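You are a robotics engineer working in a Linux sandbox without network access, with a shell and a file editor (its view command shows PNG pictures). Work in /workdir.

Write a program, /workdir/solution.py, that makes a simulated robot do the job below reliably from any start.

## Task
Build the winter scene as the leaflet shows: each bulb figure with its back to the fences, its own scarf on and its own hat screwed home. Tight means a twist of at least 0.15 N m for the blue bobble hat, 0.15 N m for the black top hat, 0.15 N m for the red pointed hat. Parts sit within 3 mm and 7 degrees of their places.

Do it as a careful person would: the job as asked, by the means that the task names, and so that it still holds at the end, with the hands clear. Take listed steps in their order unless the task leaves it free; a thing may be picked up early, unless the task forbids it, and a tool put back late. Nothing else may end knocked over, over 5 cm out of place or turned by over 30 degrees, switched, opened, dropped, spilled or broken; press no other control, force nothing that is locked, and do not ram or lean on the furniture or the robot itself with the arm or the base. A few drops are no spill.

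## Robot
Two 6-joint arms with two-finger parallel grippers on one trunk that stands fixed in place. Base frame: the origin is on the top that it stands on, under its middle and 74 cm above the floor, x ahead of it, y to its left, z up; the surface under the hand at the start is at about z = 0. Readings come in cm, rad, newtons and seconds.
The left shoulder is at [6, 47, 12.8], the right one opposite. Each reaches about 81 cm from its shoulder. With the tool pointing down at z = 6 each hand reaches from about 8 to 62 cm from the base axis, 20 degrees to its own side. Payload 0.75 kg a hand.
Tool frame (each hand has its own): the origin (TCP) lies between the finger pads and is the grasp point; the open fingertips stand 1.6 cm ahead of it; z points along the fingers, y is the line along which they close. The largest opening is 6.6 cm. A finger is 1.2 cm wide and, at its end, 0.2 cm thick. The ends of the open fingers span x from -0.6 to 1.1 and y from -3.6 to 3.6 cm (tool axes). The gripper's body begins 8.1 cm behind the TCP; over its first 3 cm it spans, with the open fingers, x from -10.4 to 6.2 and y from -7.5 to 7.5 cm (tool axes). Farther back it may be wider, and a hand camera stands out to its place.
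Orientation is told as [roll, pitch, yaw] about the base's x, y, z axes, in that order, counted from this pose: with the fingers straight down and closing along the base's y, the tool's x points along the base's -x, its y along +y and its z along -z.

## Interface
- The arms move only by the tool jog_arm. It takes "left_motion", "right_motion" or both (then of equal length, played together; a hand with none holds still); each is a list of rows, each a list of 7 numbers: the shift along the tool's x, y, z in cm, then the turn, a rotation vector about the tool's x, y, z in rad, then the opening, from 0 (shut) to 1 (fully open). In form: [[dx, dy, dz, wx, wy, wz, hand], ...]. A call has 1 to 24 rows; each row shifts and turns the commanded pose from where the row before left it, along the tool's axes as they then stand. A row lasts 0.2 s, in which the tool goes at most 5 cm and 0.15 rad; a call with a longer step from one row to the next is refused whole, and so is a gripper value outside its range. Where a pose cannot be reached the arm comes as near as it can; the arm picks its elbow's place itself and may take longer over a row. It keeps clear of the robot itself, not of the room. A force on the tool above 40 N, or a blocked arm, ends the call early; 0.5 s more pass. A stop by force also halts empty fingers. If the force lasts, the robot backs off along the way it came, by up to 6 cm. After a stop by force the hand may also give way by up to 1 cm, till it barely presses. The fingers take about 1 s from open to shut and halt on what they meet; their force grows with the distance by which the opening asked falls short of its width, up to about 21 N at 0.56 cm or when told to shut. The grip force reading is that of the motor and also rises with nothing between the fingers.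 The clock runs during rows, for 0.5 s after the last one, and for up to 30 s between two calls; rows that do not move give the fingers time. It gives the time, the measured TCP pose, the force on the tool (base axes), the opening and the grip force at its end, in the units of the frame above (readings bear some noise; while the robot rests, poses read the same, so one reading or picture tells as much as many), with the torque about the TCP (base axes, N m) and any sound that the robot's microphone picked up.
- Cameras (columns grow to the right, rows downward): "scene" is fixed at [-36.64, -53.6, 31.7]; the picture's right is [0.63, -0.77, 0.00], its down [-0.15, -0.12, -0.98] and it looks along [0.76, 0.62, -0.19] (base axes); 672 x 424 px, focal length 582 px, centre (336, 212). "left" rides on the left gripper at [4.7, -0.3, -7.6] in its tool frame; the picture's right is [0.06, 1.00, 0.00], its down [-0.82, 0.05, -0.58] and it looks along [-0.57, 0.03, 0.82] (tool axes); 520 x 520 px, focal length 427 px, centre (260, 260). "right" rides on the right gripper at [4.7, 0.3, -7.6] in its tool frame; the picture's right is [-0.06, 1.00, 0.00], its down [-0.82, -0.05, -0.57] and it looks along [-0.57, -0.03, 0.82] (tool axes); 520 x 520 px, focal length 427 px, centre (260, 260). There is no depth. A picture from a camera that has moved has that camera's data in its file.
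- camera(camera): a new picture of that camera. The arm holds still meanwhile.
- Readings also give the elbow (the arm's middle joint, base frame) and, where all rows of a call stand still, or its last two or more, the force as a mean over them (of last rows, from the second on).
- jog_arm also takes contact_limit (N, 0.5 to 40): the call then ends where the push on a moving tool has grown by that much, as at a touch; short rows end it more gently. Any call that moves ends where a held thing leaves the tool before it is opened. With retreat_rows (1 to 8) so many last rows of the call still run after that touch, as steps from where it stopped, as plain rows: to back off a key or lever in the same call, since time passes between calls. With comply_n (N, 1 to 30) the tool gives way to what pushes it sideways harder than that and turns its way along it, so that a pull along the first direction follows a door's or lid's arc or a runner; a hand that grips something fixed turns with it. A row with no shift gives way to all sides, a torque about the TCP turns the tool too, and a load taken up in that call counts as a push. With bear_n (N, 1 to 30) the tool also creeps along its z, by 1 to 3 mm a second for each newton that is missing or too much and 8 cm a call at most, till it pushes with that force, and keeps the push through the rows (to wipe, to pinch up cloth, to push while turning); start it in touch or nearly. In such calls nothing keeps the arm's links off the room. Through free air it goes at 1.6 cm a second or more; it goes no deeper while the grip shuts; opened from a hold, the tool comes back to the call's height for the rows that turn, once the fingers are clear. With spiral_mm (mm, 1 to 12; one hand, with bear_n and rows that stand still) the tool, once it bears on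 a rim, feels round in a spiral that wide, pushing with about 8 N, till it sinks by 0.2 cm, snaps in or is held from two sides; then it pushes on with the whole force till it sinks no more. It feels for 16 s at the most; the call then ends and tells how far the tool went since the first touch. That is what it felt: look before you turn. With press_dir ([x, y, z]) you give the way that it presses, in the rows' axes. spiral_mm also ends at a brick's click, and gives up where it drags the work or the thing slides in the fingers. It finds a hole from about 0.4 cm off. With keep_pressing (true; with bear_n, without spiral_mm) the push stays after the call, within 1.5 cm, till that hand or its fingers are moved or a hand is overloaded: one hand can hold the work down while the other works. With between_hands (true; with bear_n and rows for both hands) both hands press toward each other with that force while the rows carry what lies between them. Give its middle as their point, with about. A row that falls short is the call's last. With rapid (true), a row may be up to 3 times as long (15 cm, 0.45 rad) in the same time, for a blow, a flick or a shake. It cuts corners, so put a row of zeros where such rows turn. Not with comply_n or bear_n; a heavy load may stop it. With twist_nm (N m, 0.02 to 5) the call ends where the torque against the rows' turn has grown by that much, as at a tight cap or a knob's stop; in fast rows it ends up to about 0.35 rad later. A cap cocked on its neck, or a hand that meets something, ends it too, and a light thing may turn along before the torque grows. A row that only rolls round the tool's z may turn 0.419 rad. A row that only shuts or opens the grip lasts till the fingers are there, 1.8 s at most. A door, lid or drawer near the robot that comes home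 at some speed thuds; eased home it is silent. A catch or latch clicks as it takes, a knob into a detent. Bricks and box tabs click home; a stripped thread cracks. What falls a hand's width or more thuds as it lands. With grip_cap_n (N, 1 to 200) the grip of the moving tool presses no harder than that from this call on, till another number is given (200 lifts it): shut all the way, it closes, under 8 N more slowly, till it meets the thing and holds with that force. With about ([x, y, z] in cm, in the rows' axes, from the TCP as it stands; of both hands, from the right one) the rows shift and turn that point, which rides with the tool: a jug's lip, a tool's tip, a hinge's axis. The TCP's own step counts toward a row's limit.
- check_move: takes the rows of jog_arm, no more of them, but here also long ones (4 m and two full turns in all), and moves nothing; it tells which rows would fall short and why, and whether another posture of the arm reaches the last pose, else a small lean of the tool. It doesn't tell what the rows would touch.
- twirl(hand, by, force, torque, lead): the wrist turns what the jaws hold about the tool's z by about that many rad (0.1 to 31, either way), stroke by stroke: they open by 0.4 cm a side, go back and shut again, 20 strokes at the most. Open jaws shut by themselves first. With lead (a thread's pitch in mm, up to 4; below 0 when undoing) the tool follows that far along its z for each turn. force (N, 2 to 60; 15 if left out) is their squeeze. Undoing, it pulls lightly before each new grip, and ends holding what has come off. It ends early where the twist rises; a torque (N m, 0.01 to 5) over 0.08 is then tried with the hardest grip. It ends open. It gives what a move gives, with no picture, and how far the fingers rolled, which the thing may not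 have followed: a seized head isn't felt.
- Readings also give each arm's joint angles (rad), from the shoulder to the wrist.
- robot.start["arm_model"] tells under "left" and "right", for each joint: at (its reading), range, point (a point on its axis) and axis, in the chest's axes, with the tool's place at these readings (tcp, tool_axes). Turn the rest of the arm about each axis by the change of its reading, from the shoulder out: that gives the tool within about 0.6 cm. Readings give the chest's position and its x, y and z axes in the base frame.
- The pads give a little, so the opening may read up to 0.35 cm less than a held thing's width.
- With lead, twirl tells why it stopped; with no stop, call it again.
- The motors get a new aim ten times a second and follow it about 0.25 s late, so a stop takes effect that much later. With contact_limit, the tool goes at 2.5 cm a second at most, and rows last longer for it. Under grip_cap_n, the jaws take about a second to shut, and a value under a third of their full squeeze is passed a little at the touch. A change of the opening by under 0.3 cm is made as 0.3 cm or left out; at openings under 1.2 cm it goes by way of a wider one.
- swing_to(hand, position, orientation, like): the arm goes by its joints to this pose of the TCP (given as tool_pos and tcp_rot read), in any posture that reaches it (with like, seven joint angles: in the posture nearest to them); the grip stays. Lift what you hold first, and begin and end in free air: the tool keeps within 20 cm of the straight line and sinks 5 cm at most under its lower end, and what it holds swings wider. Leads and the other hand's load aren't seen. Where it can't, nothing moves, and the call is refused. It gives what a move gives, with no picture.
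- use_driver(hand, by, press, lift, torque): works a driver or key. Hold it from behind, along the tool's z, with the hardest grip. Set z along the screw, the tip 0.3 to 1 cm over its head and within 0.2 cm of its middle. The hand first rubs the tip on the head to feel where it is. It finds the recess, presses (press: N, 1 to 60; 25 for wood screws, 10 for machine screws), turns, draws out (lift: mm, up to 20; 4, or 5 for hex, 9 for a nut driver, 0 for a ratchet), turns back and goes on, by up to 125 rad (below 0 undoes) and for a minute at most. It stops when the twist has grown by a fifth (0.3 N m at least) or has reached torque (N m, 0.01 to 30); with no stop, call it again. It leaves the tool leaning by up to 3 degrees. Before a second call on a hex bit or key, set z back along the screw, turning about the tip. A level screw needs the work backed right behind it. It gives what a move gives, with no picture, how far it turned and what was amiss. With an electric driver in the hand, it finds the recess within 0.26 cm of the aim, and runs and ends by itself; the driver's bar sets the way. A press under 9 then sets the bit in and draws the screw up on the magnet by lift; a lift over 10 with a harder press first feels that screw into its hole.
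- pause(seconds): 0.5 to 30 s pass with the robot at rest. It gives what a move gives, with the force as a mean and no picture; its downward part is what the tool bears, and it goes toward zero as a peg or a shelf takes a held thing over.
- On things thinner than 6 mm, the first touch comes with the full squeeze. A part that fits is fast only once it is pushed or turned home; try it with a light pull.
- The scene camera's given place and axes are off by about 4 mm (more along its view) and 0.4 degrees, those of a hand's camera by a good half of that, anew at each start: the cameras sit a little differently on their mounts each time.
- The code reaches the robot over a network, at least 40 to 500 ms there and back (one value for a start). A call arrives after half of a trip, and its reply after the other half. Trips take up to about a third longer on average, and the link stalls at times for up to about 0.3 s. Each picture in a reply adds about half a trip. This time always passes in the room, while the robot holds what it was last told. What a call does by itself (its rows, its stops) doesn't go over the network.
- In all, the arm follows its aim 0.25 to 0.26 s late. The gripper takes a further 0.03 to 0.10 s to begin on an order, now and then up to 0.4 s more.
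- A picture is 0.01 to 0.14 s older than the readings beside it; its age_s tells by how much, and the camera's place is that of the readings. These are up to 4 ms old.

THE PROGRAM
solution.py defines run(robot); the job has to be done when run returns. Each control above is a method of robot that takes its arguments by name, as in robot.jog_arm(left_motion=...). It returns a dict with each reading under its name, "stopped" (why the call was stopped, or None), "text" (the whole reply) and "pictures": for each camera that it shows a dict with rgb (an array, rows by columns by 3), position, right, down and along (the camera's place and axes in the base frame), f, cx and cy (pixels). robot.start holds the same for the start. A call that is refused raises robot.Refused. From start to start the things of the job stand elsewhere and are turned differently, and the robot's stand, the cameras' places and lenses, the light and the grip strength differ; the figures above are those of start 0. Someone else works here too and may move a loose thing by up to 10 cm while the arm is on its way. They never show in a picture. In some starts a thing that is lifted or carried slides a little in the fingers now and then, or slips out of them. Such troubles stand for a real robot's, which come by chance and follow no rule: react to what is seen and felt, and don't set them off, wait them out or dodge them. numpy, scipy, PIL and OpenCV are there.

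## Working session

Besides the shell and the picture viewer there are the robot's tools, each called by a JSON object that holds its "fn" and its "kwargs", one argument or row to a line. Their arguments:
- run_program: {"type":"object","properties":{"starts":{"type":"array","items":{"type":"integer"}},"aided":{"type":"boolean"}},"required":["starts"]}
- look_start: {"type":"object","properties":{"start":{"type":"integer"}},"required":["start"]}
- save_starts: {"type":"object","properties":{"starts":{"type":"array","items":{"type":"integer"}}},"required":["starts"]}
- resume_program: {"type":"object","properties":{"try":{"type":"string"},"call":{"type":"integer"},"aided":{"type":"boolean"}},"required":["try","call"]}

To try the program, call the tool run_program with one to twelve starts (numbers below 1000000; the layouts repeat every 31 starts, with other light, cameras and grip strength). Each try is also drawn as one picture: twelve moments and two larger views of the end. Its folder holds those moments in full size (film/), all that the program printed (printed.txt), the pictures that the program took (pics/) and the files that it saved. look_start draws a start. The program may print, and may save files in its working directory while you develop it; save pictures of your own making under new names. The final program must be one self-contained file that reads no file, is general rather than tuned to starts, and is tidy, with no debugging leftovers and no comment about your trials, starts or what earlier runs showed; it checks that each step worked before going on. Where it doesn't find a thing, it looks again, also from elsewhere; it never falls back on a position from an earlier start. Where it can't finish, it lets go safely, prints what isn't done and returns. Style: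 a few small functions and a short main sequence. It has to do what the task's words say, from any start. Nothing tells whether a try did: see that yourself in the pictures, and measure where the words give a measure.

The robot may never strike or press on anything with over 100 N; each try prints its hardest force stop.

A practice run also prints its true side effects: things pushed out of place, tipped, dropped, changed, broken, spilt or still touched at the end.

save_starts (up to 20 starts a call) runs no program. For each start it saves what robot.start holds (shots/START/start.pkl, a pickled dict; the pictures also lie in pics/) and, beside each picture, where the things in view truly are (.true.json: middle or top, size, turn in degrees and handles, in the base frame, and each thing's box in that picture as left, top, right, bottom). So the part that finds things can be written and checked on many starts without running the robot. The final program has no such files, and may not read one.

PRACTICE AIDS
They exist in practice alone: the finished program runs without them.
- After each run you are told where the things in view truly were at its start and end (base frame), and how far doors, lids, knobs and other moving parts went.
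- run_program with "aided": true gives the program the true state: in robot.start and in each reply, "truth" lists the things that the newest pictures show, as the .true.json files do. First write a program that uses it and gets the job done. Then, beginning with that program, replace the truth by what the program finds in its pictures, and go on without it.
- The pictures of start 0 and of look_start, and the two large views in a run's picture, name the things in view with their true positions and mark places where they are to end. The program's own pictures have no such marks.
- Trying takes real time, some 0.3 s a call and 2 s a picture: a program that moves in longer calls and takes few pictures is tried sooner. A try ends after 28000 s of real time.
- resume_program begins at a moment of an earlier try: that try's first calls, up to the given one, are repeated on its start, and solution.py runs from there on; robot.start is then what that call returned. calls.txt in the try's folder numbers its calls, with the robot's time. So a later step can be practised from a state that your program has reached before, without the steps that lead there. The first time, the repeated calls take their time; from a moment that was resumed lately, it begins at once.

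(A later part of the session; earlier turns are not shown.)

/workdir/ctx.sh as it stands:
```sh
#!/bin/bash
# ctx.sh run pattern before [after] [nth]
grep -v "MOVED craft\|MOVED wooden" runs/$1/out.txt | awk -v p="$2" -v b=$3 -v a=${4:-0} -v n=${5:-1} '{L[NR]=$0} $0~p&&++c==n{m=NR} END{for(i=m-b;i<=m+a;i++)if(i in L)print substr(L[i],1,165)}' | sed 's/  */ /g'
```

View /workdir/runs/042_start52/pics/004_left.png

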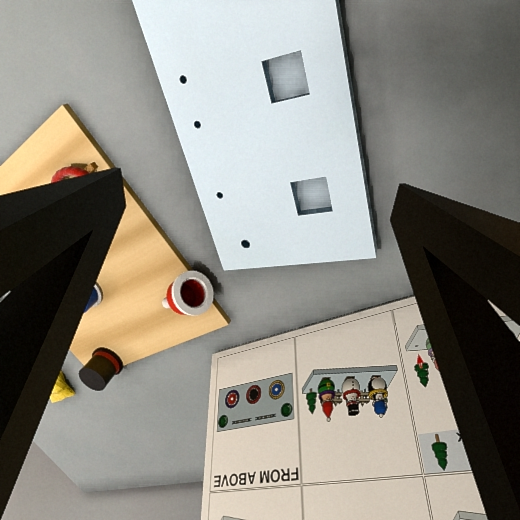

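```bash
cd /workdir && cat exp/log.py
```

```text
import pickle,sys,os,time,traceback,functools
LOG=[];ST=dict(sc=None,depth=0,truth={},G=np.eye(4),tag='',t0=time.time())
KEY={'purple scarf':'purple','bobble hat':'bobble','pointed hat':'pointed'}
def key_of(th):return KEY.get(th.name,th.name.replace('left ','').replace('right ',''))
def P(*a):print('%5.0f'%ST['sc'].link.reply['time_s'],' '*ST['depth'],*a)
def strip(r):return {k:v for k,v in r.items() if k not in('truth','text','pictures')}
def rel(A,B):
    d=inv(A)@B;return 'd%s t%.1f y%.1f'%((d[:3,3]).round(2),lean(d)/DEG,heading(d)/DEG)
def note_truth(T):
    for t in T or []:
        if 'yaw' not in t:continue
        L=ST['truth'].setdefault(t['name'],[]);two='tree' in t['name'] or 'fence' in t['name']
        old=min(L,key=lambda o:length(np.array(o['centre'])-t['centre']),default=None)
        if two:
            same=[u for u in T if u['name']==t['name']]
            if len({tuple(u['centre']) for u in same})>1:L[:]=list({tuple(u['centre']):u for u in same}.values());continue
            if old is not None and length(np.array(old['centre'])-t['centre'])<.5:L.remove(old)
            L.append(t);L[:]=L[-4:];continue
        if old is not None:
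            d=length(np.array(old['centre'])-t['centre']);cur=ST.get('cur')
            if (d>.35 or abs(old['tilt']-t['tilt'])>6) and not(cur and key_of(cur) in t['name']):P('!!MOVED',t['name'],old['centre'],old['yaw'],old['tilt'],'->',t['centre'],t['yaw'],t['tilt'])
            L.remove(old)
        L.append(t)
def truth(th,T):
    ts=[t for t in ST.get('now') or [] if key_of(th) in t['name']]
    if not ts or T is None:return 'T?'
    m=carry(T,th.shape.middle);t=min(ts,key=lambda t:length(carry(ST['G'],t['centre'])-m))
    s='Terr%s tilt %.0f/%d'%((m-carry(ST['G'],t['centre'])).round(2),lean(T)/DEG,t['tilt'])
    if len(th.turns)>1 and t['tilt']<20:s+=' yaw%.0f'%wrap((heading(T)-heading(ST['G']))/DEG-t['yaw'],360 if th.shape.marks else 180)
    return s
def _picture(s,a,_pic=Scene.picture):
    ST['calls']+=1;r=s.link.robot.camera(camera=a.side);a.picture=lambda:View(a,r['pictures'][a.side]);v=_pic(s,a)
    rec=dict(tag=ST['tag'],side=a.side,pic={k:x for k,x in r['pictures'][a.side].items() if k!='rgb'},png=cv2.imencode('.png',v.rgb)[1],truth=r.get('truth'),read=strip(s.link.reply),t=r.get('time_s'),
        things={t.name:(t.pose,t.placed) for t in(s.plaque,*s.things)},loads={b.side:(b.load.name,b.grip) for b in s.arms if b.load})
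    v.n=ST['n']=ST.get('n',-1)+1
    with open('log.pkl','ab') as f:pickle.dump(rec,f)
    if r.get('truth'):ST['now']=r['truth']
    note_truth(r.get('truth'));return v
Scene.picture=_picture
def _call(s,control,_c=Link.call,**k):
    ST['calls']+=1;r=_c(s,control,**k);extra=[l for l in r['text'].split('\n') if any(w in l.lower() for w in('sound','heard','thud','click','crack','reach'))and 'joints allow' not in l]
    if (r['stopped'] and 'torque grew' not in r['stopped']) or extra:P('!!',(r['stopped'] or '').replace('the commanded pose is now the measured one','')[:100],[e.split('can:')[-1] for e in extra],[(a.q,a.tool[:3,3].round(),a.read('force')) for a in ST['sc'].arms if a.side+'_motion' in k],ST['tag'])
    return r
Link.call=_call
def wrapf(name,after=None,before=None,nest=False):
    f=globals()[name]
    @functools.wraps(f)
    def g(*a,**k):
        m=before(*a,**k) if before else None
        ST['depth']+=nest;old=ST['tag'];ST['tag']=name if nest else old
        try:r=f(*a,**k)
        finally:ST['depth']-=nest;ST['tag']=old
        if after:after(r,m,*a,**k)
        return r
    globals()[name]=g
def fs(f):return 'm%.2f(l%.2f s%.2f n%d)%s'%(f.merit,f.likeness,f.support,f.count,' face' if f.face_seen else '')
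def vs(V):return [v.n for v in V] if len(V)<9 else len(V)
def a_cal(r,m,sc):
    t=ST['truth'].get('pale blue plaque')
    if t:ST['G']=sc.plaque.pose@inv(pose(rot_z(t[0]['yaw']*DEG),[*t[0]['centre'][:2],0]))
    P('cal',len(r),'miss %.1f'%ST['miss'],sc.plaque.pose[:2,3],round(heading(sc.plaque.pose)/DEG,1),'G',ST['G'][:2,3])
def a_survey(r,m,sc):
    c={a.side:a.errors for a in sc.arms};c.update({a.side+'_col':a.table_colour for a in sc.arms});c['plaque']=sc.plaque.pose;c['furniture']=[T for _,T in sc.furniture];c['G']=ST['G'];c['room']=sc.ground.room
    c['things']={t.name:(t.pose,t.face_seen) for t in sc.things};pickle.dump(c,open('cal.pkl','wb'))
def alltruth():ST['now']=[t for L in ST['truth'].values() for t in L]
wrapf('calibrate',lambda r,m,*a:ST.update(miss=r[1].max()) or (r[1].max()>10 and P('calmiss',r[1].round(0))))
wrapf('calibrate_arms',a_cal,nest=True);wrapf('survey',a_survey,nest=True)
wrapf('find',lambda r,m,th,V,*a:(alltruth(),P('find',th.name,vs(V),fs(r),truth(th,r.pose))))
wrapf('find_near',lambda r,m,th,V,o:(alltruth(),P('near',th.name if ST['tag']=='review' else '',vs(V),fs(r),truth(th,r.pose),('| '+rel(th.nearest_place(r.pose),r.pose)) if th.base.placed and length(th.places()[0][:3,3]-r.pose[:3,3])<2 else '')))
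wrapf('last_look',lambda r,m,sc,a,th:P('last',ST['n'],fs(r),(th.middle-m).round(2),truth(th,th.pose)),lambda sc,a,th:th.middle)
import resource
def b_adv(sc,th):
    ST['cur']=th;P('==',th.name,th.tries,'cpu%.0f real%.0f mem%d call%d'%(time.process_time(),time.time()-ST['t0'],resource.getrusage(0).ru_maxrss/1024,ST['calls']))
    A=('errors','sag','way','aim','opening','table_colour','booked')
    with open('states.pkl','ab') as f:pickle.dump(dict(call=ST['calls'],thing=th.name,G=ST['G'],truth=ST['truth'],arms=[{k:getattr(a,k) for k in A} for a in sc.arms],room=sc.ground.room,furniture=[T for _,T in sc.furniture],
        things=[{k:getattr(t,k) for k in('pose','last_seen','face_seen','placed','turned','tight','caught','tries','troubles')} for t in(sc.plaque,*sc.things)]),f)
ST['calls']=0
wrapf('advance',before=b_adv,nest=True)
wrapf('plan_moves',lambda M,m,sc,th:P('plan',*['%s p%.0f @%s %s'%(x.arm.side,180-lean(x.grip)/DEG,carry(inv(x.grip),PAD*UP).round(1),'in' if x.last else x.end[:3,3].round()) for x in M]))
wrapf('grasp',lambda r,m,sc,a,th,s,g,*x:P('grasp',a.side,a.width,step_between(r,g)[3:].round(2)))
def a_ease(r,m,a,T,*x):
    if not r or length(step_between(a.tool,T)[3:])>.45:P('ease',r,step_between(a.tool,T)[3:].round(2))
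wrapf('ease_to',a_ease)
def a_load(r,m,a,V,*x):
    th=a.load;s='';b=th.base;ts=[t for t in ST.get('now') or [] if key_of(th) in t['name']];tb=ST['truth'].get(next((k for k in ST['truth'] if key_of(b) in k),None))
    if ts and tb and b.pose is not None:
        m=carry(r.pose,th.shape.middle);t=min(ts,key=lambda t:length(carry(ST['G'],t['centre'])-m));B=pose(rot_z(tb[0]['yaw']*DEG),tb[0]['centre'])@shift(*-b.shape.middle)
        s='Tmm%s tilt %.0f/%d'%((10*(carry(inv(b.pose),m)-carry(inv(B),t['centre']))).round(1),lean(r.pose)/DEG,t['tilt'])
        if len(th.turns)>1:s+=' yaw%.0f'%wrap((heading(r.pose)-heading(b.pose))/DEG-t['yaw']+tb[0]['yaw'],180)
    P('load',vs(V),'s%.2f n%d'%(r.support,r.count),rel(a.tool@a.grip,r.pose),s)
wrapf('fit_load',a_load)
def _fo(shape,*a,_f=fit_outline,**k):
    r=_f(shape,*a,**k)
    if ST.get('first'):ST['first']=0;ST['base']=r
    return r
fit_outline=_fo
def b_lined(sc,b,*a):ST['first']=1;return b.pose
wrapf('lined_up',lambda r,m,sc,b,*a:P('base','s%.2f n%d'%(ST['base'].support,ST['base'].count),rel(m,b.pose)),b_lined)
wrapf('sight_plaque',lambda r,m,v,*a:ST['tag']!='calibrate_arms' and (r is None or r.support<.8 or r.count<50) and P('plaque',v.n,r and fs(r)))
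wrapf('follow_plaque',lambda r,m,sc:sc.plaque.pose is not m and P('plaque moved',rel(m,sc.plaque.pose),truth(sc.plaque,sc.plaque.pose)),lambda sc:sc.plaque.pose)
wrapf('better_plaque_pose',lambda r,m,sc,f:P('slack %.3f'%plaque_slack(sc,sc.plaque.pose),r is not None and ('-> %.3f'%plaque_slack(sc,r),rel(sc.plaque.pose,r))))
wrapf('line_up',lambda r,m,a,g,w:P('lineup %.0fs'%(a.link.reply['time_s']-m),rel(g,a.tool@a.grip)),lambda a,g,w:a.link.reply['time_s'])
wrapf('enter',lambda r,m,a,p,k:not r and P('BLOCKED',rel(p,a.tool@a.grip)))
wrapf('press_home',lambda r,m,a,p:P('home' if r else 'NOT HOME',rel(p,a.tool@a.grip),a.read('force'),a.width))
def a_stroke(r,m,a,h,g,ang,tw):
    if r or abs(ang)<1 or ang<0:P('turned %.2f of %.2f -> %.1f'%(h.turned-m,ang,h.turned),a.side,r,ST['strokes'][-2:])
wrapf('stroke',a_stroke,lambda a,h,*x:h.turned);ST['strokes']=[]
def _jog(s,steps,_j=Arm.jog,**k):
    b=s.tool;r=_j(s,steps,**k)
    if 'twist_nm' in k:ST['strokes'].append('%s w%.2f tq%.2f'%('' if r else '!',s.width,s.read('ft_torque')[2]))
    return r
Arm.jog=_jog
wrapf('review',nest=True,before=lambda sc:P('review'));wrapf('put_away',before=lambda sc,a:P('put_away'));wrapf('hand_over',before=lambda *a:P('hand_over'));wrapf('straighten',before=lambda *a:P('straighten'));wrapf('set_down',before=lambda *a:P('set_down'))
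wrapf('look_at',lambda r,m,sc,p,*a:not r and P('NO VIEW',np.atleast_2d(p).mean(0)))
def verdict(sc):
    T=ST['truth'];pl=T.get('pale blue plaque')
    if not pl:return
    B=inv(pose(rot_z(pl[0]['yaw']*DEG),[*pl[0]['centre'][:2],0]));out=[]
    for th in sc.things:
        S=shift(*th.spot) if th.snug else shift(*th.base.spot)@shift(*th.spot)@shift(z=-th.thread);goal=carry(S,th.shape.middle)
        ts=[t for k,L in T.items() if key_of(th) in k for t in L]
        if not ts:out.append(th.name+' ?');continue
        t=min(ts,key=lambda t:length(carry(B,t['centre'])-goal));e=carry(B,t['centre'])-goal;y=wrap(t['yaw']-pl[0]['yaw'],360 if th.shape.marks else 180)*(len(th.turns)>1)
        P('final',th.name,e.round(2),'tilt',t['tilt'],'yaw',y)
        if length(e)>.3 or t['tilt']>6 or abs(y)>6:out.append('%s %.2f t%d y%d'%(th.name,length(e),t['tilt'],y))
    P('VERDICT',out or 'OK','cpu%.0f real%.0f'%(time.process_time(),time.time()-ST['t0']))
_run=run
def _init(s,robot,_i=Scene.__init__):_i(s,robot);ST['sc']=s
Scene.__init__=_init
def run(robot):
    sys.stdout=open('out.txt','w',buffering=1);np.set_printoptions(precision=2,suppress=True,linewidth=170,floatmode='maxprec')
    pickle.dump(dict(robot.start),open('start.pkl','wb'))
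    try:resumed(robot,*RESUME) if 'RESUME' in globals() else _run(robot)
    except Exception:print(traceback.format_exc())
    verdict(ST['sc'])

def resumed(robot,name,call):
    d='/workdir/runs/'+name;f=open(d+'/states.pkl','rb')
    while True:
        S=pickle.load(f)
        if S['call']==call:break
    class R:
        start=pickle.load(open(d+'/start.pkl','rb'))
        def __getattr__(s,k):return getattr(robot,k)
    pickle.dump(R.start,open('start.pkl','wb'));open('cal.pkl','wb').write(open(d+'/cal.pkl','rb').read())
    sc=Scene(R());ST.update(G=S['G'],truth=S['truth'],calls=call);sc.link.call('pause',seconds=.5)
    for a,x in zip(sc.arms,S['arms']):a.__dict__.update(x);a.assume(x['errors'])
    for t,x in zip((sc.plaque,*sc.things),S['things']):t.__dict__.update(x)
    F=S['furniture'];sc.furniture=list(zip((FIGURE_BOARD,HAT_BOARD,LEAFLET,WALLS),[*F[:3],shift(*(F[0]+F[1])[:3,3]/2)]));sc.ground=Ground.__new__(Ground);sc.ground.room=S['room']
    if 'patch' in globals():patch(sc)
    build(sc);free_hands(sc)
```

```bash
cd /workdir && ./ctx.sh 042_start41 "joint 3 at its end" 14 30 | cut -c1-420
```

```text
 1735 home d[-0.03 -0.07 0.07] t0.2 y0.4 [-1.8 2.6 14.7] 0.7
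 1738 == left fence 2 cpu182 real1292 mem417 call863
 1751 near [153, 154] m0.94(l0.20 s0.74 n419) Terr[-0.02 -0.01 0.1 ] tilt 0/0 yaw-0 | d[-0.05 -0.07 0.13] t0.0 y0.0
 1751 find left fence [153, 154] m0.55(l0.14 s0.42 n225) Terr[-0.04 -0.13 0.24] tilt 9/0 yaw-1
 1751 == right fence 1 cpu186 real1302 mem417 call869
 1762 near [155, 156] m0.65(l0.09 s0.56 n316) Terr[-0.08 0.12 0.06] tilt 0/0 yaw1 
 1762 find right fence [155, 156] m0.63(l0.21 s0.42 n217) Terr[-0.4 0.27 -0.39] tilt 7/0 yaw7
 1770 near [155, 156, 157] m0.73(l0.16 s0.57 n509) Terr[-0.06 0.07 0.09] tilt 0/0 yaw1 
 1770 find right fence [155, 156, 157] m0.73(l0.16 s0.57 n514) Terr[-0.06 0.07 0.09] tilt 0/0 yaw1
 1782 near [155, 156, 157, 158] m0.75(l0.17 s0.58 n714) Terr[-0.06 0.05 0.09] tilt 0/0 yaw1 
 1782 find right fence [155, 156, 157, 158] m0.74(l0.16 s0.58 n710) Terr[-0.06 0.05 0.1 ] tilt 0/0 yaw1
 1782 plan left p0 @[0. 0. 5.2] in
 1799 last 159 m0.89(l0.19 s0.72 n144) [0.06 0. 0. ] Terr[-0.01 0.06 0.1 ] tilt 0/0 yaw1
 1804 grasp left 0.7 [0.03 0. 0.04]
 1825 !! [' row 1 (row 1: joint 3 at its end (1 is at the shoulder); short by 2.1 cm and 0.105 rad)'] [(array([ 0.67, 0.96, 0.28, 0.57, 1.85, -1.2 ]), array([
 1826 !! [' row 1 (row 1: joint 3 at its end (1 is at the shoulder); short by 1.1 cm and 0.052 rad)'] [(array([ 0.67, 0.97, 0.26, 0.59, 1.84, -1.2 ]), array([
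 1828 !! stopped in row 4 (right hand): the force on the tool passed its limit at 40 N (the readings are from [] [(array([ 0.67, 0.98, 0.26, 0.63, 2.02, -1.07]
Trying again: the right arm was stopped on its way.
 1828 put_away
 1828 set_down
 1836 load [162, 163, 164] s0.46 n349 d[-0.25 -0.09 -0.28] t1.4 y0.4 Tmm[-1.2 -0.2 1.3] tilt 2/1 yaw1
 1845 home d[ 0.04 -0.29 0.09] t0.6 y-0.3 [-0.5 0.1 14.6] 0.71
 1852 !! ['heard: thud'] [(array([ 0.04, -0.54, 1.87, 0.05, 1.46, 0.04]), array([32., 45., 30.]), array([ 3.7, -2.5, 3.3]))] 
 1856 !! stopped in row 16 (right hand): the force on the tool passed its limit at 40 N (the readings are fro [] [(array([ 0.48, 0.81, 0.26, -0.03, 2.13, 0.12])
 1856 review
 1877 !! stopped in row 5 (right hand): the force on the tool passed its limit at 40 N (the readings are from [] [(array([ 0.5 , 0.86, 0.22, 0.11, 2.14, -0.19]
Stopped: the right arm was stopped on its way.
Not done: right fence, left tree, right tree.
 1886 final penguin [-0.02 0.02 0.06] tilt 0 yaw -3.0
 1886 final snowman [-0.05 -0.02 0.06] tilt 0 yaw -3.0
 1886 final elf [-0.04 -0.16 0.06] tilt 0 yaw -3.0
 1886 final yellow scarf [-0.02 0.02 0. ] tilt 2 yaw -0.0
 1886 final red scarf [-0.1 -0.15 0. ] tilt 3 yaw -0.0
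 1886 final purple scarf [-0.13 -0.2 0. ] tilt 3 yaw -0.0
 1886 final bobble hat [-0.02 0.02 0.07] tilt 0 yaw 0.0
 1886 final top hat [-0.05 -0.02 0.03] tilt 0 yaw -0.0
 1886 final pointed hat [-0.04 -0.16 0.05] tilt 0 yaw 0.0
 1886 final left fence [ 0.02 -0.1 -0. ] tilt 0 yaw 0.0
 1886 final right fence [-9.38 -0.1 -0. ] tilt 0 yaw 0.0
 1886 final left tree [10.09 21.45 0.1 ] tilt 0 yaw 0.0
 1886 final right tree [-14.91 21.45 0.1 ] tilt 0 yaw 0.0
 1886 VERDICT ['right fence 9.38 t0 y0', 'left tree 23.71 t0 y0', 'right tree 26.12 t0 y0'] cpu212 real1398
```

```bash
cd /workdir && cat src/f_move.py src/l_hands.py
```

```text
# ---------------------------------------------------------------- moving among things

LOOKING_AXES = [hand_axes(*angles) for angles in grid(np.arange(0, 360, 20), np.arange(-75, 76, 15), (-20, 0, 20)) * DEG]


def gap_between(moving, fixed, enough=5.0):
    """The least distance from the moving pieces to the fixed ones, up to what is enough."""
    for shape, T in moving:
        middle = carry(T, shape.middle)
        near = [(s, S) for s, S in fixed if length(carry(S, s.middle) - middle) < s.radius + shape.radius + enough]
        points = carry(T, shape.points) if near else None
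        for other, S in near:
            local = (points - S[:3, 3]) @ S[:3, :3]
            local = local[(np.abs(local - other.middle) < other.half + max(enough, 0)).all(1)]
            enough = min(enough, other.distance(local).min(initial=enough))
    return enough


def lowest(pieces):
    """The height of the pieces' lowest point, leaving out the limbs."""
    return min(T[2, 3] + (shape.points @ T[2, :3]).min() for shape, T in pieces if shape is not LIMB)


def straight(chain, A, B, step=1.0):
    """Joint angles along the straight way between two tool poses."""
    way = step_between(A, B)
    count = 1 + int(max(length(way[3:]) / step, length(way[:3]) / 0.1))
    return [chain.solve(nudged(A, way * (k + 1) / count)) for k in range(count)]


def joint_distance(a, b):
    """About the longest way that a point of the hand travels between two postures."""
    return length((a - b) * [50, 50, 40, 22, 22, 11])


def route(arm, goal, obstacles, margin, height=13.0):
    """Postures that lead to the goal by free air: clear of the obstacles and well above the table."""
    ends = [arm.q, goal]

    def room_at(q):
        pieces = arm.pieces(q)
        return np.array([gap_between(pieces, obstacles, margin), min(lowest(pieces[:3]), lowest(pieces) + height / 2)])

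    rooms = [room_at(q) for q in ends]

    def free(q):
        """Near its ends the way may be about as tight and as low as they are."""
        near_ends = [room - 0.1 + np.array([0.05, 0.25]) * joint_distance(q, end) for room, end in zip(rooms, ends)]
        return (room_at(q) >= np.min([(margin, height), *near_ends], 0)).all()

    def open_way(a, b):
        shares = np.linspace(0, 1, 2 + int(joint_distance(a, b) / 2.5))[1:]
        return all(free(a + (b - a) * s) for s in np.random.default_rng(0).permutation(shares))

    def stops_near(q):
        """The posture itself, then ever more raised and drawn back ones that can be reached from it."""
        yield q
        T, inward = arm.chain.tool(q), unit(arm.chain.shoulder - arm.chain.tool(q)[:3, 3]) * [1, 1, 0]
        for up, back, tip in ((6, 0, 0), (6, 0, 0.3), (6, 4, 0), (12, 5, 0), (12, 0, 0.5), (12, 12, 0), (20, 10, 0.4),
                              (2, 12, 0), (25, 20, 0.5)):
            stop = arm.chain.solve(pose(rot(tip * np.cross(UP, inward)) @ T[:3, :3], T[:3, 3] + up * UP + back * inward))
            stop = np.clip(q + wrap(stop - q), arm.chain.low + 0.04, arm.chain.high - 0.04)
            if open_way(q, stop):
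                yield stop

    firsts, lasts = [], []
    for first, last in itertools.zip_longest(stops_near(ends[0]), stops_near(goal)):
        known = len(firsts), len(lasts)
        firsts += [] if first is None else [first]
        lasts += [] if last is None else [last]
        for (i, a), (j, b) in itertools.product(enumerate(firsts), enumerate(lasts)):
            if (i >= known[0] or j >= known[1]) and open_way(a, b):
                return [a] * (i > 0) + [b] * (j > 0) + [goal]
    return None


def travel(scene, arm, goal):
    """Takes the arm to a posture by free air, slowly where that is narrow; returns whether it got there."""
    for margin, pace in ((2.5, 3.5), (1.5, 1.5)):
        stops = route(arm, goal, scene.obstacles(arm), margin)
        if stops:
            break
    else:
        return False
    arm.booked = []
    if not arm.follow([q for stop in stops for q in (stop, stop, stop)], pace):
        if scene.link.reply["stopped"]:
            raise Trouble(f"the {arm.side} arm was stopped on its way")
        return False
    arm.learn()
    return True


def park(scene, arm):
    """Draws the arm back to its own side; returns whether it got there."""
    homes = (pose(hand_axes(0, -20 * DEG), (32, side * arm.chain.shoulder[1], z)) for side, z in ((0.95, 30), (0.8, 36)))
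    return any(travel(scene, arm, arm.chain.solve(home)) for home in homes)


def go_to(scene, arm, goal, later=()):
    """Takes the arm to a posture, and the other arm out of its way, also for the postures that come later."""
    mate = scene.other(arm)
    mate.booked = []
    in_the_way = not mate.load and min(gap_between(arm.pieces(q), mate.pieces(), 4) for q in (goal, *later)) < 4
    if in_the_way or not travel(scene, arm, goal):
        if mate.load or not (park(scene, mate) and travel(scene, arm, goal)):
            raise Trouble(f"the {arm.side} arm finds no way")
    for _ in range(3):
        if joint_distance(arm.q, goal) > 0.6:
            arm.follow([goal], still=1)
            arm.learn()
    arm.booked = list(later)


def glide(arm, T, pace=1.0, **options):
    """Moves the tool in a straight line."""
    return arm.follow(straight(arm.chain, arm.tool, T, pace), 1.5 * pace, **options)


def ease_to(arm, T, legs=(0.4, 0.7, 1)):
    """Glides to a pose in legs that take up what the joints lag; returns False where something is in the way."""
    start = arm.tool
    for share in legs:
        goal = nudged(start, share * step_between(start, T))
        glide(arm, goal, 0.7, still=1)
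        if length(step_between(arm.tool, goal)[3:]) > 1.1:
            return False
        arm.learn()
    return True


def viewpoints(arm, target, distance):
    """Postures, with the camera's place, that have the target just clear of the fingertips."""
    sight = carry(arm.lens, distance * unit(np.array([0, -0.22, 1.0])))
    tools = np.array([pose(R, target - R @ sight) for R in LOOKING_AXES])
    postures = arm.chain.solve(tools)
    within = arm.chain.slack(postures) > 0.06
    return zip(postures[within], (tools @ arm.lens)[within, :3, 3])


def look(scene, arm, points, distances=(30,), slope=60 * DEG, earlier=(), without=(), floor=13.0):
    """Takes a picture of the points from a clear place, looking down at about the slope and unlike the earlier views."""
    points = np.atleast_2d(points)
    target, obstacles, options, here = points.mean(0), scene.obstacles(arm), [], arm.q
    screens = scene.screens(arm, without)
    if arm.opening < OPENING:
        arm.set_opening(OPENING)
    for rank, distance in enumerate(distances):
        for q, eye in viewpoints(arm, target, distance):
            way = unit(eye - target)
            alike = sum(np.exp(-(length(way - unit(view.eye - target)) / 0.8) ** 2) for view in earlier)
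            cost = 2 * (np.arcsin(way[2]) - slope) ** 2 + 3 * alike + 0.15 * rank + joint_distance(q, here) / 300
            options.append((cost, q, eye))
    good = []
    for cost, q, eye in sorted(options, key=lambda option: option[0]):
        if len(good) > 3 and cost > good[3][0]:
            break
        if lowest(arm.pieces(q)) > floor and gap_between(arm.pieces(q), obstacles, 2.5) >= 2.5:
            covered = hidden(eye, points, screens).mean()
            good = sorted(good + [(cost + 3 * covered, q)] * int(covered < 0.8), key=lambda option: option[0])
    for _, q in good[:8]:
        if travel(scene, arm, q):
            return scene.picture(arm)
    return None


# ---------------------------------------------------------------- taking and placing

def draw_off(arm, thing, grip):
    """Opens the fingers and draws them off the thing."""
    arm.set_opening(thing.jaws_for(grip))
    glide(arm, arm.chain.tool(postures_for(arm, thing, arm.tool @ grip, grip)[2]), 0.8)


def let_go(arm):
    """Leaves the held thing where it is."""
    arm.relax()
    thing, arm.load = arm.load, None
    thing.pose, thing.face_seen = arm.tool @ arm.grip, False
    draw_off(arm, thing, arm.grip)


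def approach(scene, arm, thing, start, grip, rise=0.0):
    """Brings the open fingers before a thing whose pose counts as start; returns that pose as the hand then sees it."""
    turn = inv(thing.pose) @ start
    *later, off = postures_for(arm, thing, start, grip, rise)
    arm.set_opening(thing.jaws_for(grip))
    go_to(scene, arm, off, later)
    if thing is not scene.plaque:
        last_look(scene, arm, thing)
    return thing.pose @ turn


def take_hold(arm, thing, start, grip, legs=(0.4, 0.7, 1)):
    """Brings the fingers round the thing and shuts them; returns the grip that they then have."""
    T = start @ inv(grip)
    if ease_to(arm, T, legs):
        miss = step_between(arm.tool, T)
        arm.set_opening(0)
        if abs(arm.width - thing.width_in(grip)) < 0.45:
            return nudged(np.eye(4), miss * [0, 1, 0, 1, 0, 1]) @ grip
    draw_off(arm, thing, grip)
    raise Trouble(f"the fingers have missed the {thing.name}")


def grasp(scene, arm, thing, start, grip, rise=0.0):
    return take_hold(arm, thing, approach(scene, arm, thing, start, grip, rise), grip)


def pick_up(scene, thing, move):
    arm, lift = move.arm, lift_for(thing)
    arm.grip, arm.load = grasp(scene, arm, thing, move.start, move.grip, lift), thing
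    glide(arm, shift(z=lift) @ arm.tool, 0.6)


def hand_over(scene, give, take):
    """Passes the held thing from one hand to the other."""
    giver, taker, thing = give.arm, take.arm, give.arm.load
    go_to(scene, giver, giver.chain.solve(give.end @ inv(give.grip)))
    sight_load(scene, giver)
    ease_to(giver, give.end @ inv(giver.grip), (1, 1))
    thing.pose = giver.tool @ giver.grip
    grip = grasp(scene, taker, thing, thing.pose @ inv(give.end) @ take.start, take.grip)
    let_go(giver)
    taker.grip, taker.load = grip, thing
    park(scene, giver)
    taker.check_load()


def height_over(arm, place):
    return (arm.tool @ arm.grip)[2, 3] - place[2, 3]


def line_up(arm, goal, within):
    """Lowers the held thing through the air, over and over, until it comes to rest this near the goal.

    Sticky joints land a little differently each time; after a steady descent they go on straight.
    """
    outward = unit((goal[:3, 3] - arm.chain.shoulder) * [1, 1, 0])
    sideways, stick = np.cross(UP, outward), FRICTION_LAG[0] * length(goal[:3, 3] - arm.chain.shoulder)
    for attempt in range(14):
        here = arm.tool @ arm.grip
        miss, turn = goal[:3, 3] - here[:3, 3], rot_vector(goal[:3, :3] @ here[:3, :3].T)
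        askew = length(turn * [1, 1, 1.6]) > 0.9 * DEG + within / 10
        if attempt and length(miss * [1, 1, 0.35]) < within * (1 + attempt / 12) and not askew:
            return
        if askew:
            turned = pose(rot(turn) @ arm.aim[:3, :3], arm.aim[:3, 3] + np.cross(turn, arm.tool[:3, 3] - here[:3, 3]) + UP)
            arm.jog(arm.steps_through([arm.motors.solve(turned)], 1))
        swing = not attempt or askew or abs(miss @ sideways) > 0.6 * within
        miss = miss * (1 if attempt < 2 else 0.7) - (0 if swing else (miss @ sideways) * sideways) - askew * UP
        rows = zip((1.2, 1.5, 1.5, 1.5, 1.25, 1, 0.75, 0.5, 0.25, 0), (0, -2, -2, -0.5, 1, 1, 0, 0, 0, 0))
        if not arm.slide([miss + up * UP + swing * side * stick * sideways for up, side in rows]):
            raise Trouble(f"the {arm.side} arm does not bring the {arm.load.name} over its place")


def sink(arm, depth, slack):
    """Lowers the tool in small steps; returns whether it went down this far without being held up."""
    top = arm.tool[2, 3]
    for asked in itertools.count(0.2, 0.2):
        arm.slide([-0.1 * UP, -0.2 * UP])
        gone = top - arm.tool[2, 3]
        if gone > depth or asked - gone > slack:
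            return gone > depth


def press_home(arm, place):
    """Lowers the held thing till it bears lightly on something; returns whether it has got to the place."""
    sink(arm, height_over(arm, place) + 0.4, 0.5)
    return height_over(arm, place) < (0.75 if arm.load.thread else 0.3)


def enter(arm, place, attempt):
    """Takes the held thing from over its place into the mouth of it; returns whether it has gone in."""
    thing = arm.load
    if not (thing.snug or thing.thread):
        return ease_to(arm, place @ shift(z=thing.depth + 0.3) @ inv(arm.grip), (1,)) and \
            ease_to(arm, place @ shift(z=1.5) @ inv(arm.grip))
    aside = 0.04 * max(attempt - 1, 0) ** 0.5 * rot_z(2.4 * attempt)[:, 0]
    line_up(arm, place @ shift(*aside[:2], thing.depth + 0.3), 0.045 if thing.snug else 0.08)
    return sink(arm, height_over(arm, place) - thing.depth + 0.3, 0.45)


def put_in(scene, arm, place):
    """Puts the held thing into its place; where it is held up, it is raised and measured again."""
    thing, rise = arm.load, rise_for(arm.load)
    spot = inv(thing.base.pose) @ place
    follow_plaque(scene)
    at, over, off = postures_for(arm, thing, thing.base.pose @ spot, arm.grip, rise)
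    go_to(scene, arm, over, (at, off))
    for attempt in range(12):
        ease_to(arm, thing.base.pose @ spot @ shift(z=thing.depth + 0.6 * (rise - thing.depth)) @ inv(arm.grip), (1,))
        sight_load(scene, arm, thing.base)
        place = thing.base.pose @ spot
        if enter(arm, place, attempt) and press_home(arm, place):
            let_go(arm)
            thing.pose, thing.caught = place, thing.thread > 0
            return
        way = rise - height_over(arm, place) + 0.5
        arm.slide([UP * height for height in np.linspace(0, way, 5)[1:]])
    raise Trouble(f"the {thing.name} does not go into its place")


def set_down(scene, arm, rest):
    """Sets the held thing down on the table."""
    at, over, off = postures_for(arm, arm.load, rest, arm.grip, 2.6)
    go_to(scene, arm, over, (at, off))
    with suppress(Unseen):
        sight_load(scene, arm)
    rest = rest @ pose(rot_z(heading(inv(rest) @ arm.tool @ arm.grip)))
    if not ease_to(arm, shift(z=0.4) @ rest @ inv(arm.grip), (0.5, 1)):
        raise Trouble(f"the {arm.load.name} does not get down to the table")
    press_home(arm, rest)
    let_go(arm)


def put_away(scene, arm):
    """Sets down what the arm holds wherever there is room for it, or else where it is."""
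    thing = arm.load
    thing.pose = arm.tool @ arm.grip
    ways = (Holds(arm, thing, ends, [arm.grip], 2.6, scene.around(thing), 0.2)
            for lying in (not thing.stands, thing.stands) for ends in rests(scene, thing, lying))
    for holds in itertools.islice((holds for holds in ways if holds.best()[0] < np.inf), 3):
        with suppress(Trouble):
            set_down(scene, arm, holds.pose_for(0))
        if not arm.load:
            return
    sink(arm, 30, 0.8)
    let_go(arm)


def shift_plaque(scene):
    """Where the arms reach the plaque badly, slides it a little, pinched at the front of its middle pocket."""
    plaque, first = scene.plaque, scene.plaque.pose
    grips = [plaque.pinches[0].grip(turn, pitch) for turn, pitch in grid((0, 180), (0, -20, 20)) * DEG]
    for _ in range(3):
        goal = better_plaque_pose(scene, first)
        if goal is None:
            return
        holds = [[Holds(arm, plaque, [T], grips, 0, scene.around(plaque)) for T in (plaque.pose, goal)] for arm in scene.arms]
        cost, arm, grip = min(((here.best(g)[0] + there.best(g)[0], here.arm, grip) for here, there in holds
                               for g, grip in enumerate(grips)), key=lambda option: option[0])
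        if cost == np.inf:
            return
        with suppress(Trouble):
            grip = grasp(scene, arm, plaque, plaque.pose, grip)
            for _ in range(2):
                glide(arm, goal @ inv(grip), 0.4, still=1)
                arm.learn()
            arm.forget_aim()
            arm.jog([np.zeros(6)])
            plaque.pose = flattened(arm.tool @ grip)
            draw_off(arm, plaque, grip)
        follow_plaque(scene)


# ---------------------------------------------------------------- screwing

SCREWING, STROKE = Pinch((0, 0, 1.75), 3.35), 1.92
SEATED, TIGHT = 0.09, 0.21  # N m; the fingers would slip round a hat, and lever it aside, at about 0.33


def screwing_hold(scene, hat):
    """The arm and the grip with which the hat is best turned from straight above, through a whole stroke."""
    options, place = [], shift(*hat.places()[0][:3, 3])
    for arm in scene.arms:
        outward = np.arctan2(*(hat.middle - arm.chain.shoulder)[1::-1])
        grips = [SCREWING.grip(outward + share * STROKE) for share in (0.5, 0.25, 0, -0.25, -0.5)]
        holds = Holds(arm, hat, [place], grips, hat.sunk - hat.thread, scene.around(hat), 0)
        options.append((max(holds.best(g)[0] for g in range(len(grips))), arm, grips[0]))
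    cost, arm, grip = min(options, key=lambda option: option[0])
    if cost == np.inf:
        raise Trouble(f"no hand reaches the {hat.name} from above")
    return arm, grip


def stroke(arm, hat, grip, angle, twist):
    """Takes the hat anew, turns it by the angle and lets go; returns whether the twist has ended the stroke early."""
    start = pose(rot_z(-STROKE * (angle < 0)), hat.pose[:3, 3])
    back = step_between(arm.tool, start @ inv(grip))
    arm.jog([back * [0, 0, 0.125, 0, 0, 0]] * 8)
    take_hold(arm, hat, start, grip, (1, 1) if length(back[3:]) < 1 else (0.4, 0.7, 1))
    before, sunk = arm.tool, hat.sunk
    arm.jog([np.array([0, 0, 1, 0, 0, PITCH]) * angle / 24] * 24, twist_nm=twist)
    held_fast = "torque" in (arm.link.reply["stopped"] or "")
    hat.turned += step_between(before, arm.tool)[2]
    hat.pose = shift(z=sunk - hat.sunk) @ hat.pose
    arm.set_opening(hat.jaws_for(grip))
    return held_fast


def screw_home(scene, hat):
    """Screws the hat on, quickly down to its seat and then slowly till it is tight. One that jams early is undone."""
    arm, grip = screwing_hold(scene, hat)
    approach(scene, arm, hat, shift(*hat.pose[:3, 3]), grip)
    whole, fast = hat.thread / PITCH, False
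    while not fast and hat.turned < 2 * whole:
        fast = stroke(arm, hat, grip, STROKE, SEATED) and stroke(arm, hat, grip, 0.45, TIGHT)
    hat.placed, hat.tight = False, fast and hat.turned > 0.8 * whole
    for _ in range(0 if hat.tight else 1 + int(min(hat.turned, whole) / STROKE)):
        stroke(arm, hat, grip, -STROKE, 2 * TIGHT)
    draw_off(arm, hat, grip)
    if not hat.tight:
        hat.turned = 0.0
        raise Trouble(f"the {hat.name} has not taken its thread")


def straighten(scene, hat):
    """Stands a tilted figure upright again by the hat that is screwed onto it."""
    place = shift(*hat.places()[0][:3, 3])
    if length(step_between(place, hat.pose)[3:]) > 3:
        hat.caught, hat.turned, hat.tight = False, 0.0, False
        raise Trouble(f"the {hat.name} is far from its place")
    arm, grip = screwing_hold(scene, hat)
    grip = grasp(scene, arm, hat, hat.pose @ pose(rot_z(-heading(hat.pose))), grip)
    ease_to(arm, shift(z=-0.2) @ place @ inv(grip))
    arm.relax()
    hat.pose = arm.tool @ grip
    draw_off(arm, hat, grip)
```

```bash
cd /workdir && grep -n "1825\|1826\|1828\|1856\|1877" runs/042_start41/out.txt | cut -c1-600; tail -45 runs/042_start41/calls.txt | cut -c1-220; cat rl.py; ls runs/042_start41/film
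```

```text
181: 1825   !!  [' row 1 (row 1: joint 3 at its end (1 is at the shoulder); short by 2.1 cm and 0.105 rad)'] [(array([ 0.67,  0.96,  0.28,  0.57,  1.85, -1.2 ]), array([44., -3., 17.]), array([26.4, 21.1, 14.6]))] advance
182: 1826   !!  [' row 1 (row 1: joint 3 at its end (1 is at the shoulder); short by 1.1 cm and 0.052 rad)'] [(array([ 0.67,  0.97,  0.26,  0.59,  1.84, -1.2 ]), array([44., -2., 18.]), array([22.8, 17.8,  9.1]))] advance
183: 1828   !! stopped in row 4 (right hand): the force on the tool passed its limit at 40 N (the readings are from [] [(array([ 0.67,  0.98,  0.26,  0.63,  2.02, -1.07]), array([41., -5., 17.]), array([4.8, 4. , 4.5]))] advance
185: 1828  put_away
186: 1828  set_down
190: 1856  !! stopped in row 16 (right hand): the force on the tool passed its limit at 40 N (the readings are fro [] [(array([ 0.48,  0.81,  0.26, -0.03,  2.13,  0.12]), array([ 52., -23.,  24.]), array([17.9,  8.7, 10.5]))] 
191: 1856  review
192: 1877   !! stopped in row 5 (right hand): the force on the tool passed its limit at 40 N (the readings are from [] [(array([ 0.5 ,  0.86,  0.22,  0.11,  2.14, -0.19]), array([ 51., -20.,  22.]), array([11.1,  6.9,  7.1]))] review
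883 1800.7 s jog_arm
884 1801.9 s jog_arm
885 1803.0 s jog_arm
886 1804.2 s jog_arm
887 1806.0 s jog_arm
888 1811.3 s jog_arm
889 1811.4 s camera
890 1817.0 s jog_arm
891 1818.0 s jog_arm
892 1823.3 s jog_arm
893 1823.4 s camera
894 1825.0 s jog_arm
895 1826.0 s jog_arm
896 1827.7 s jog_arm
897 1830.5 s jog_arm
898 1832.6 s jog_arm
899 1832.6 s camera
900 1836.0 s jog_arm
901 1836.1 s camera
902 1836.3 s camera
903 1838.9 s jog_arm
904 1840.1 s jog_arm
905 1841.1 s jog_arm
906 1842.1 s jog_arm
907 1843.0 s jog_arm
908 1844.0 s jog_arm
909 1845.0 s jog_arm
910 1845.8 s jog_arm
911 1846.8 s jog_arm
912 1848.4 s jog_arm
913 1851.8 s jog_arm
914 1855.7 s jog_arm
915 1857.1 s jog_arm
916 1861.3 s jog_arm
917 1861.4 s camera
918 1863.7 s jog_arm
919 1863.8 s camera
920 1868.6 s jog_arm
921 1868.7 s camera
922 1874.3 s jog_arm
923 1875.5 s jog_arm
924 1875.5 s camera
925 1877.2 s jog_arm
926 1882.5 s jog_arm
927 1885.8 s jog_arm
from dev import *
def pickles(p):
    f=open(p,'rb');L=[]
    while True:
        try:L.append(pickle.load(f))
        except EOFError:return L
class Run:
    def __init__(s,name):
        s.d=d='/workdir/runs/'+name;s.start=pickle.load(open(d+'/start.pkl','rb'));s.log=pickles(d+'/log.pkl');s.c=c=pickle.load(open(d+'/cal.pkl','rb'));s.sc=sc=Scene(Fake(s.start))
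        for a in sc.arms:a.assume(c[a.side]);a.table_colour=c[a.side+'_col']
        F=c['furniture'];sc.furniture=list(zip((FIGURE_BOARD,HAT_BOARD,LEAFLET,WALLS),[*F[:3],shift(*(F[0]+F[1])[:3,3]/2)]));sc.ground=Ground.__new__(Ground);sc.ground.room=c['room'];s.by={t.name:t for t in(sc.plaque,*sc.things)};s.G=c['G']
    def at(s,i):
        l=s.log[i];sc=s.sc;sc.link.reply=dict(l['read'],stopped=None,text='')
        for n,(T,p) in l['things'].items():s.by[n].pose,s.by[n].placed=T,p
        for a in sc.arms:a.load,a.grip=(s.by[l['loads'][a.side][0]],l['loads'][a.side][1]) if a.side in l['loads'] else(None,None)
        return l
    def view(s,i):
        l=s.at(i);a=s.sc.arms[l['side']=='right'];a.picture=lambda:View(a,dict(l['pic'],rgb=cv2.imdecode(l['png'],1)));return s.sc.picture(a)
    def truth(s,i,w):return [(carry(s.G,t['centre']).round(2),round(t['yaw']+heading(s.G)/DEG),t['tilt']) for t in s.log[i]['truth'] or [] if w in t['name']]
    def im(s,i,names=(),pieces=()):
        v=s.view(i);P=[(s.by[n].shape,s.by[n].pose) for n in names if s.by[n].pose is not None]+list(pieces)+[(a.load.shape,a.tool@a.grip) for a in s.sc.arms if a.load]
        im=draw(v,P);cv2.putText(im,str(i),(4,20),0,.7,(0,0,255),2);return im
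def sheet(ims,name,cols=3,size=400):
    ims=[cv2.resize(i,(size,size),interpolation=cv2.INTER_AREA) for i in ims];ims+=[0*ims[0]]*(-len(ims)%cols)
    cv2.imwrite('/workdir/v/'+name+'.png',np.vstack([np.hstack(ims[k:k+cols]) for k in range(0,len(ims),cols)]))
00_0s.png
01_49s.png
02_99s.png
03_184s.png
04_314s.png
05_436s.png
06_677s.png
07_886s.png
08_1097s.png
09_1363s.png
10_1600s.png
11_1886s.png
```

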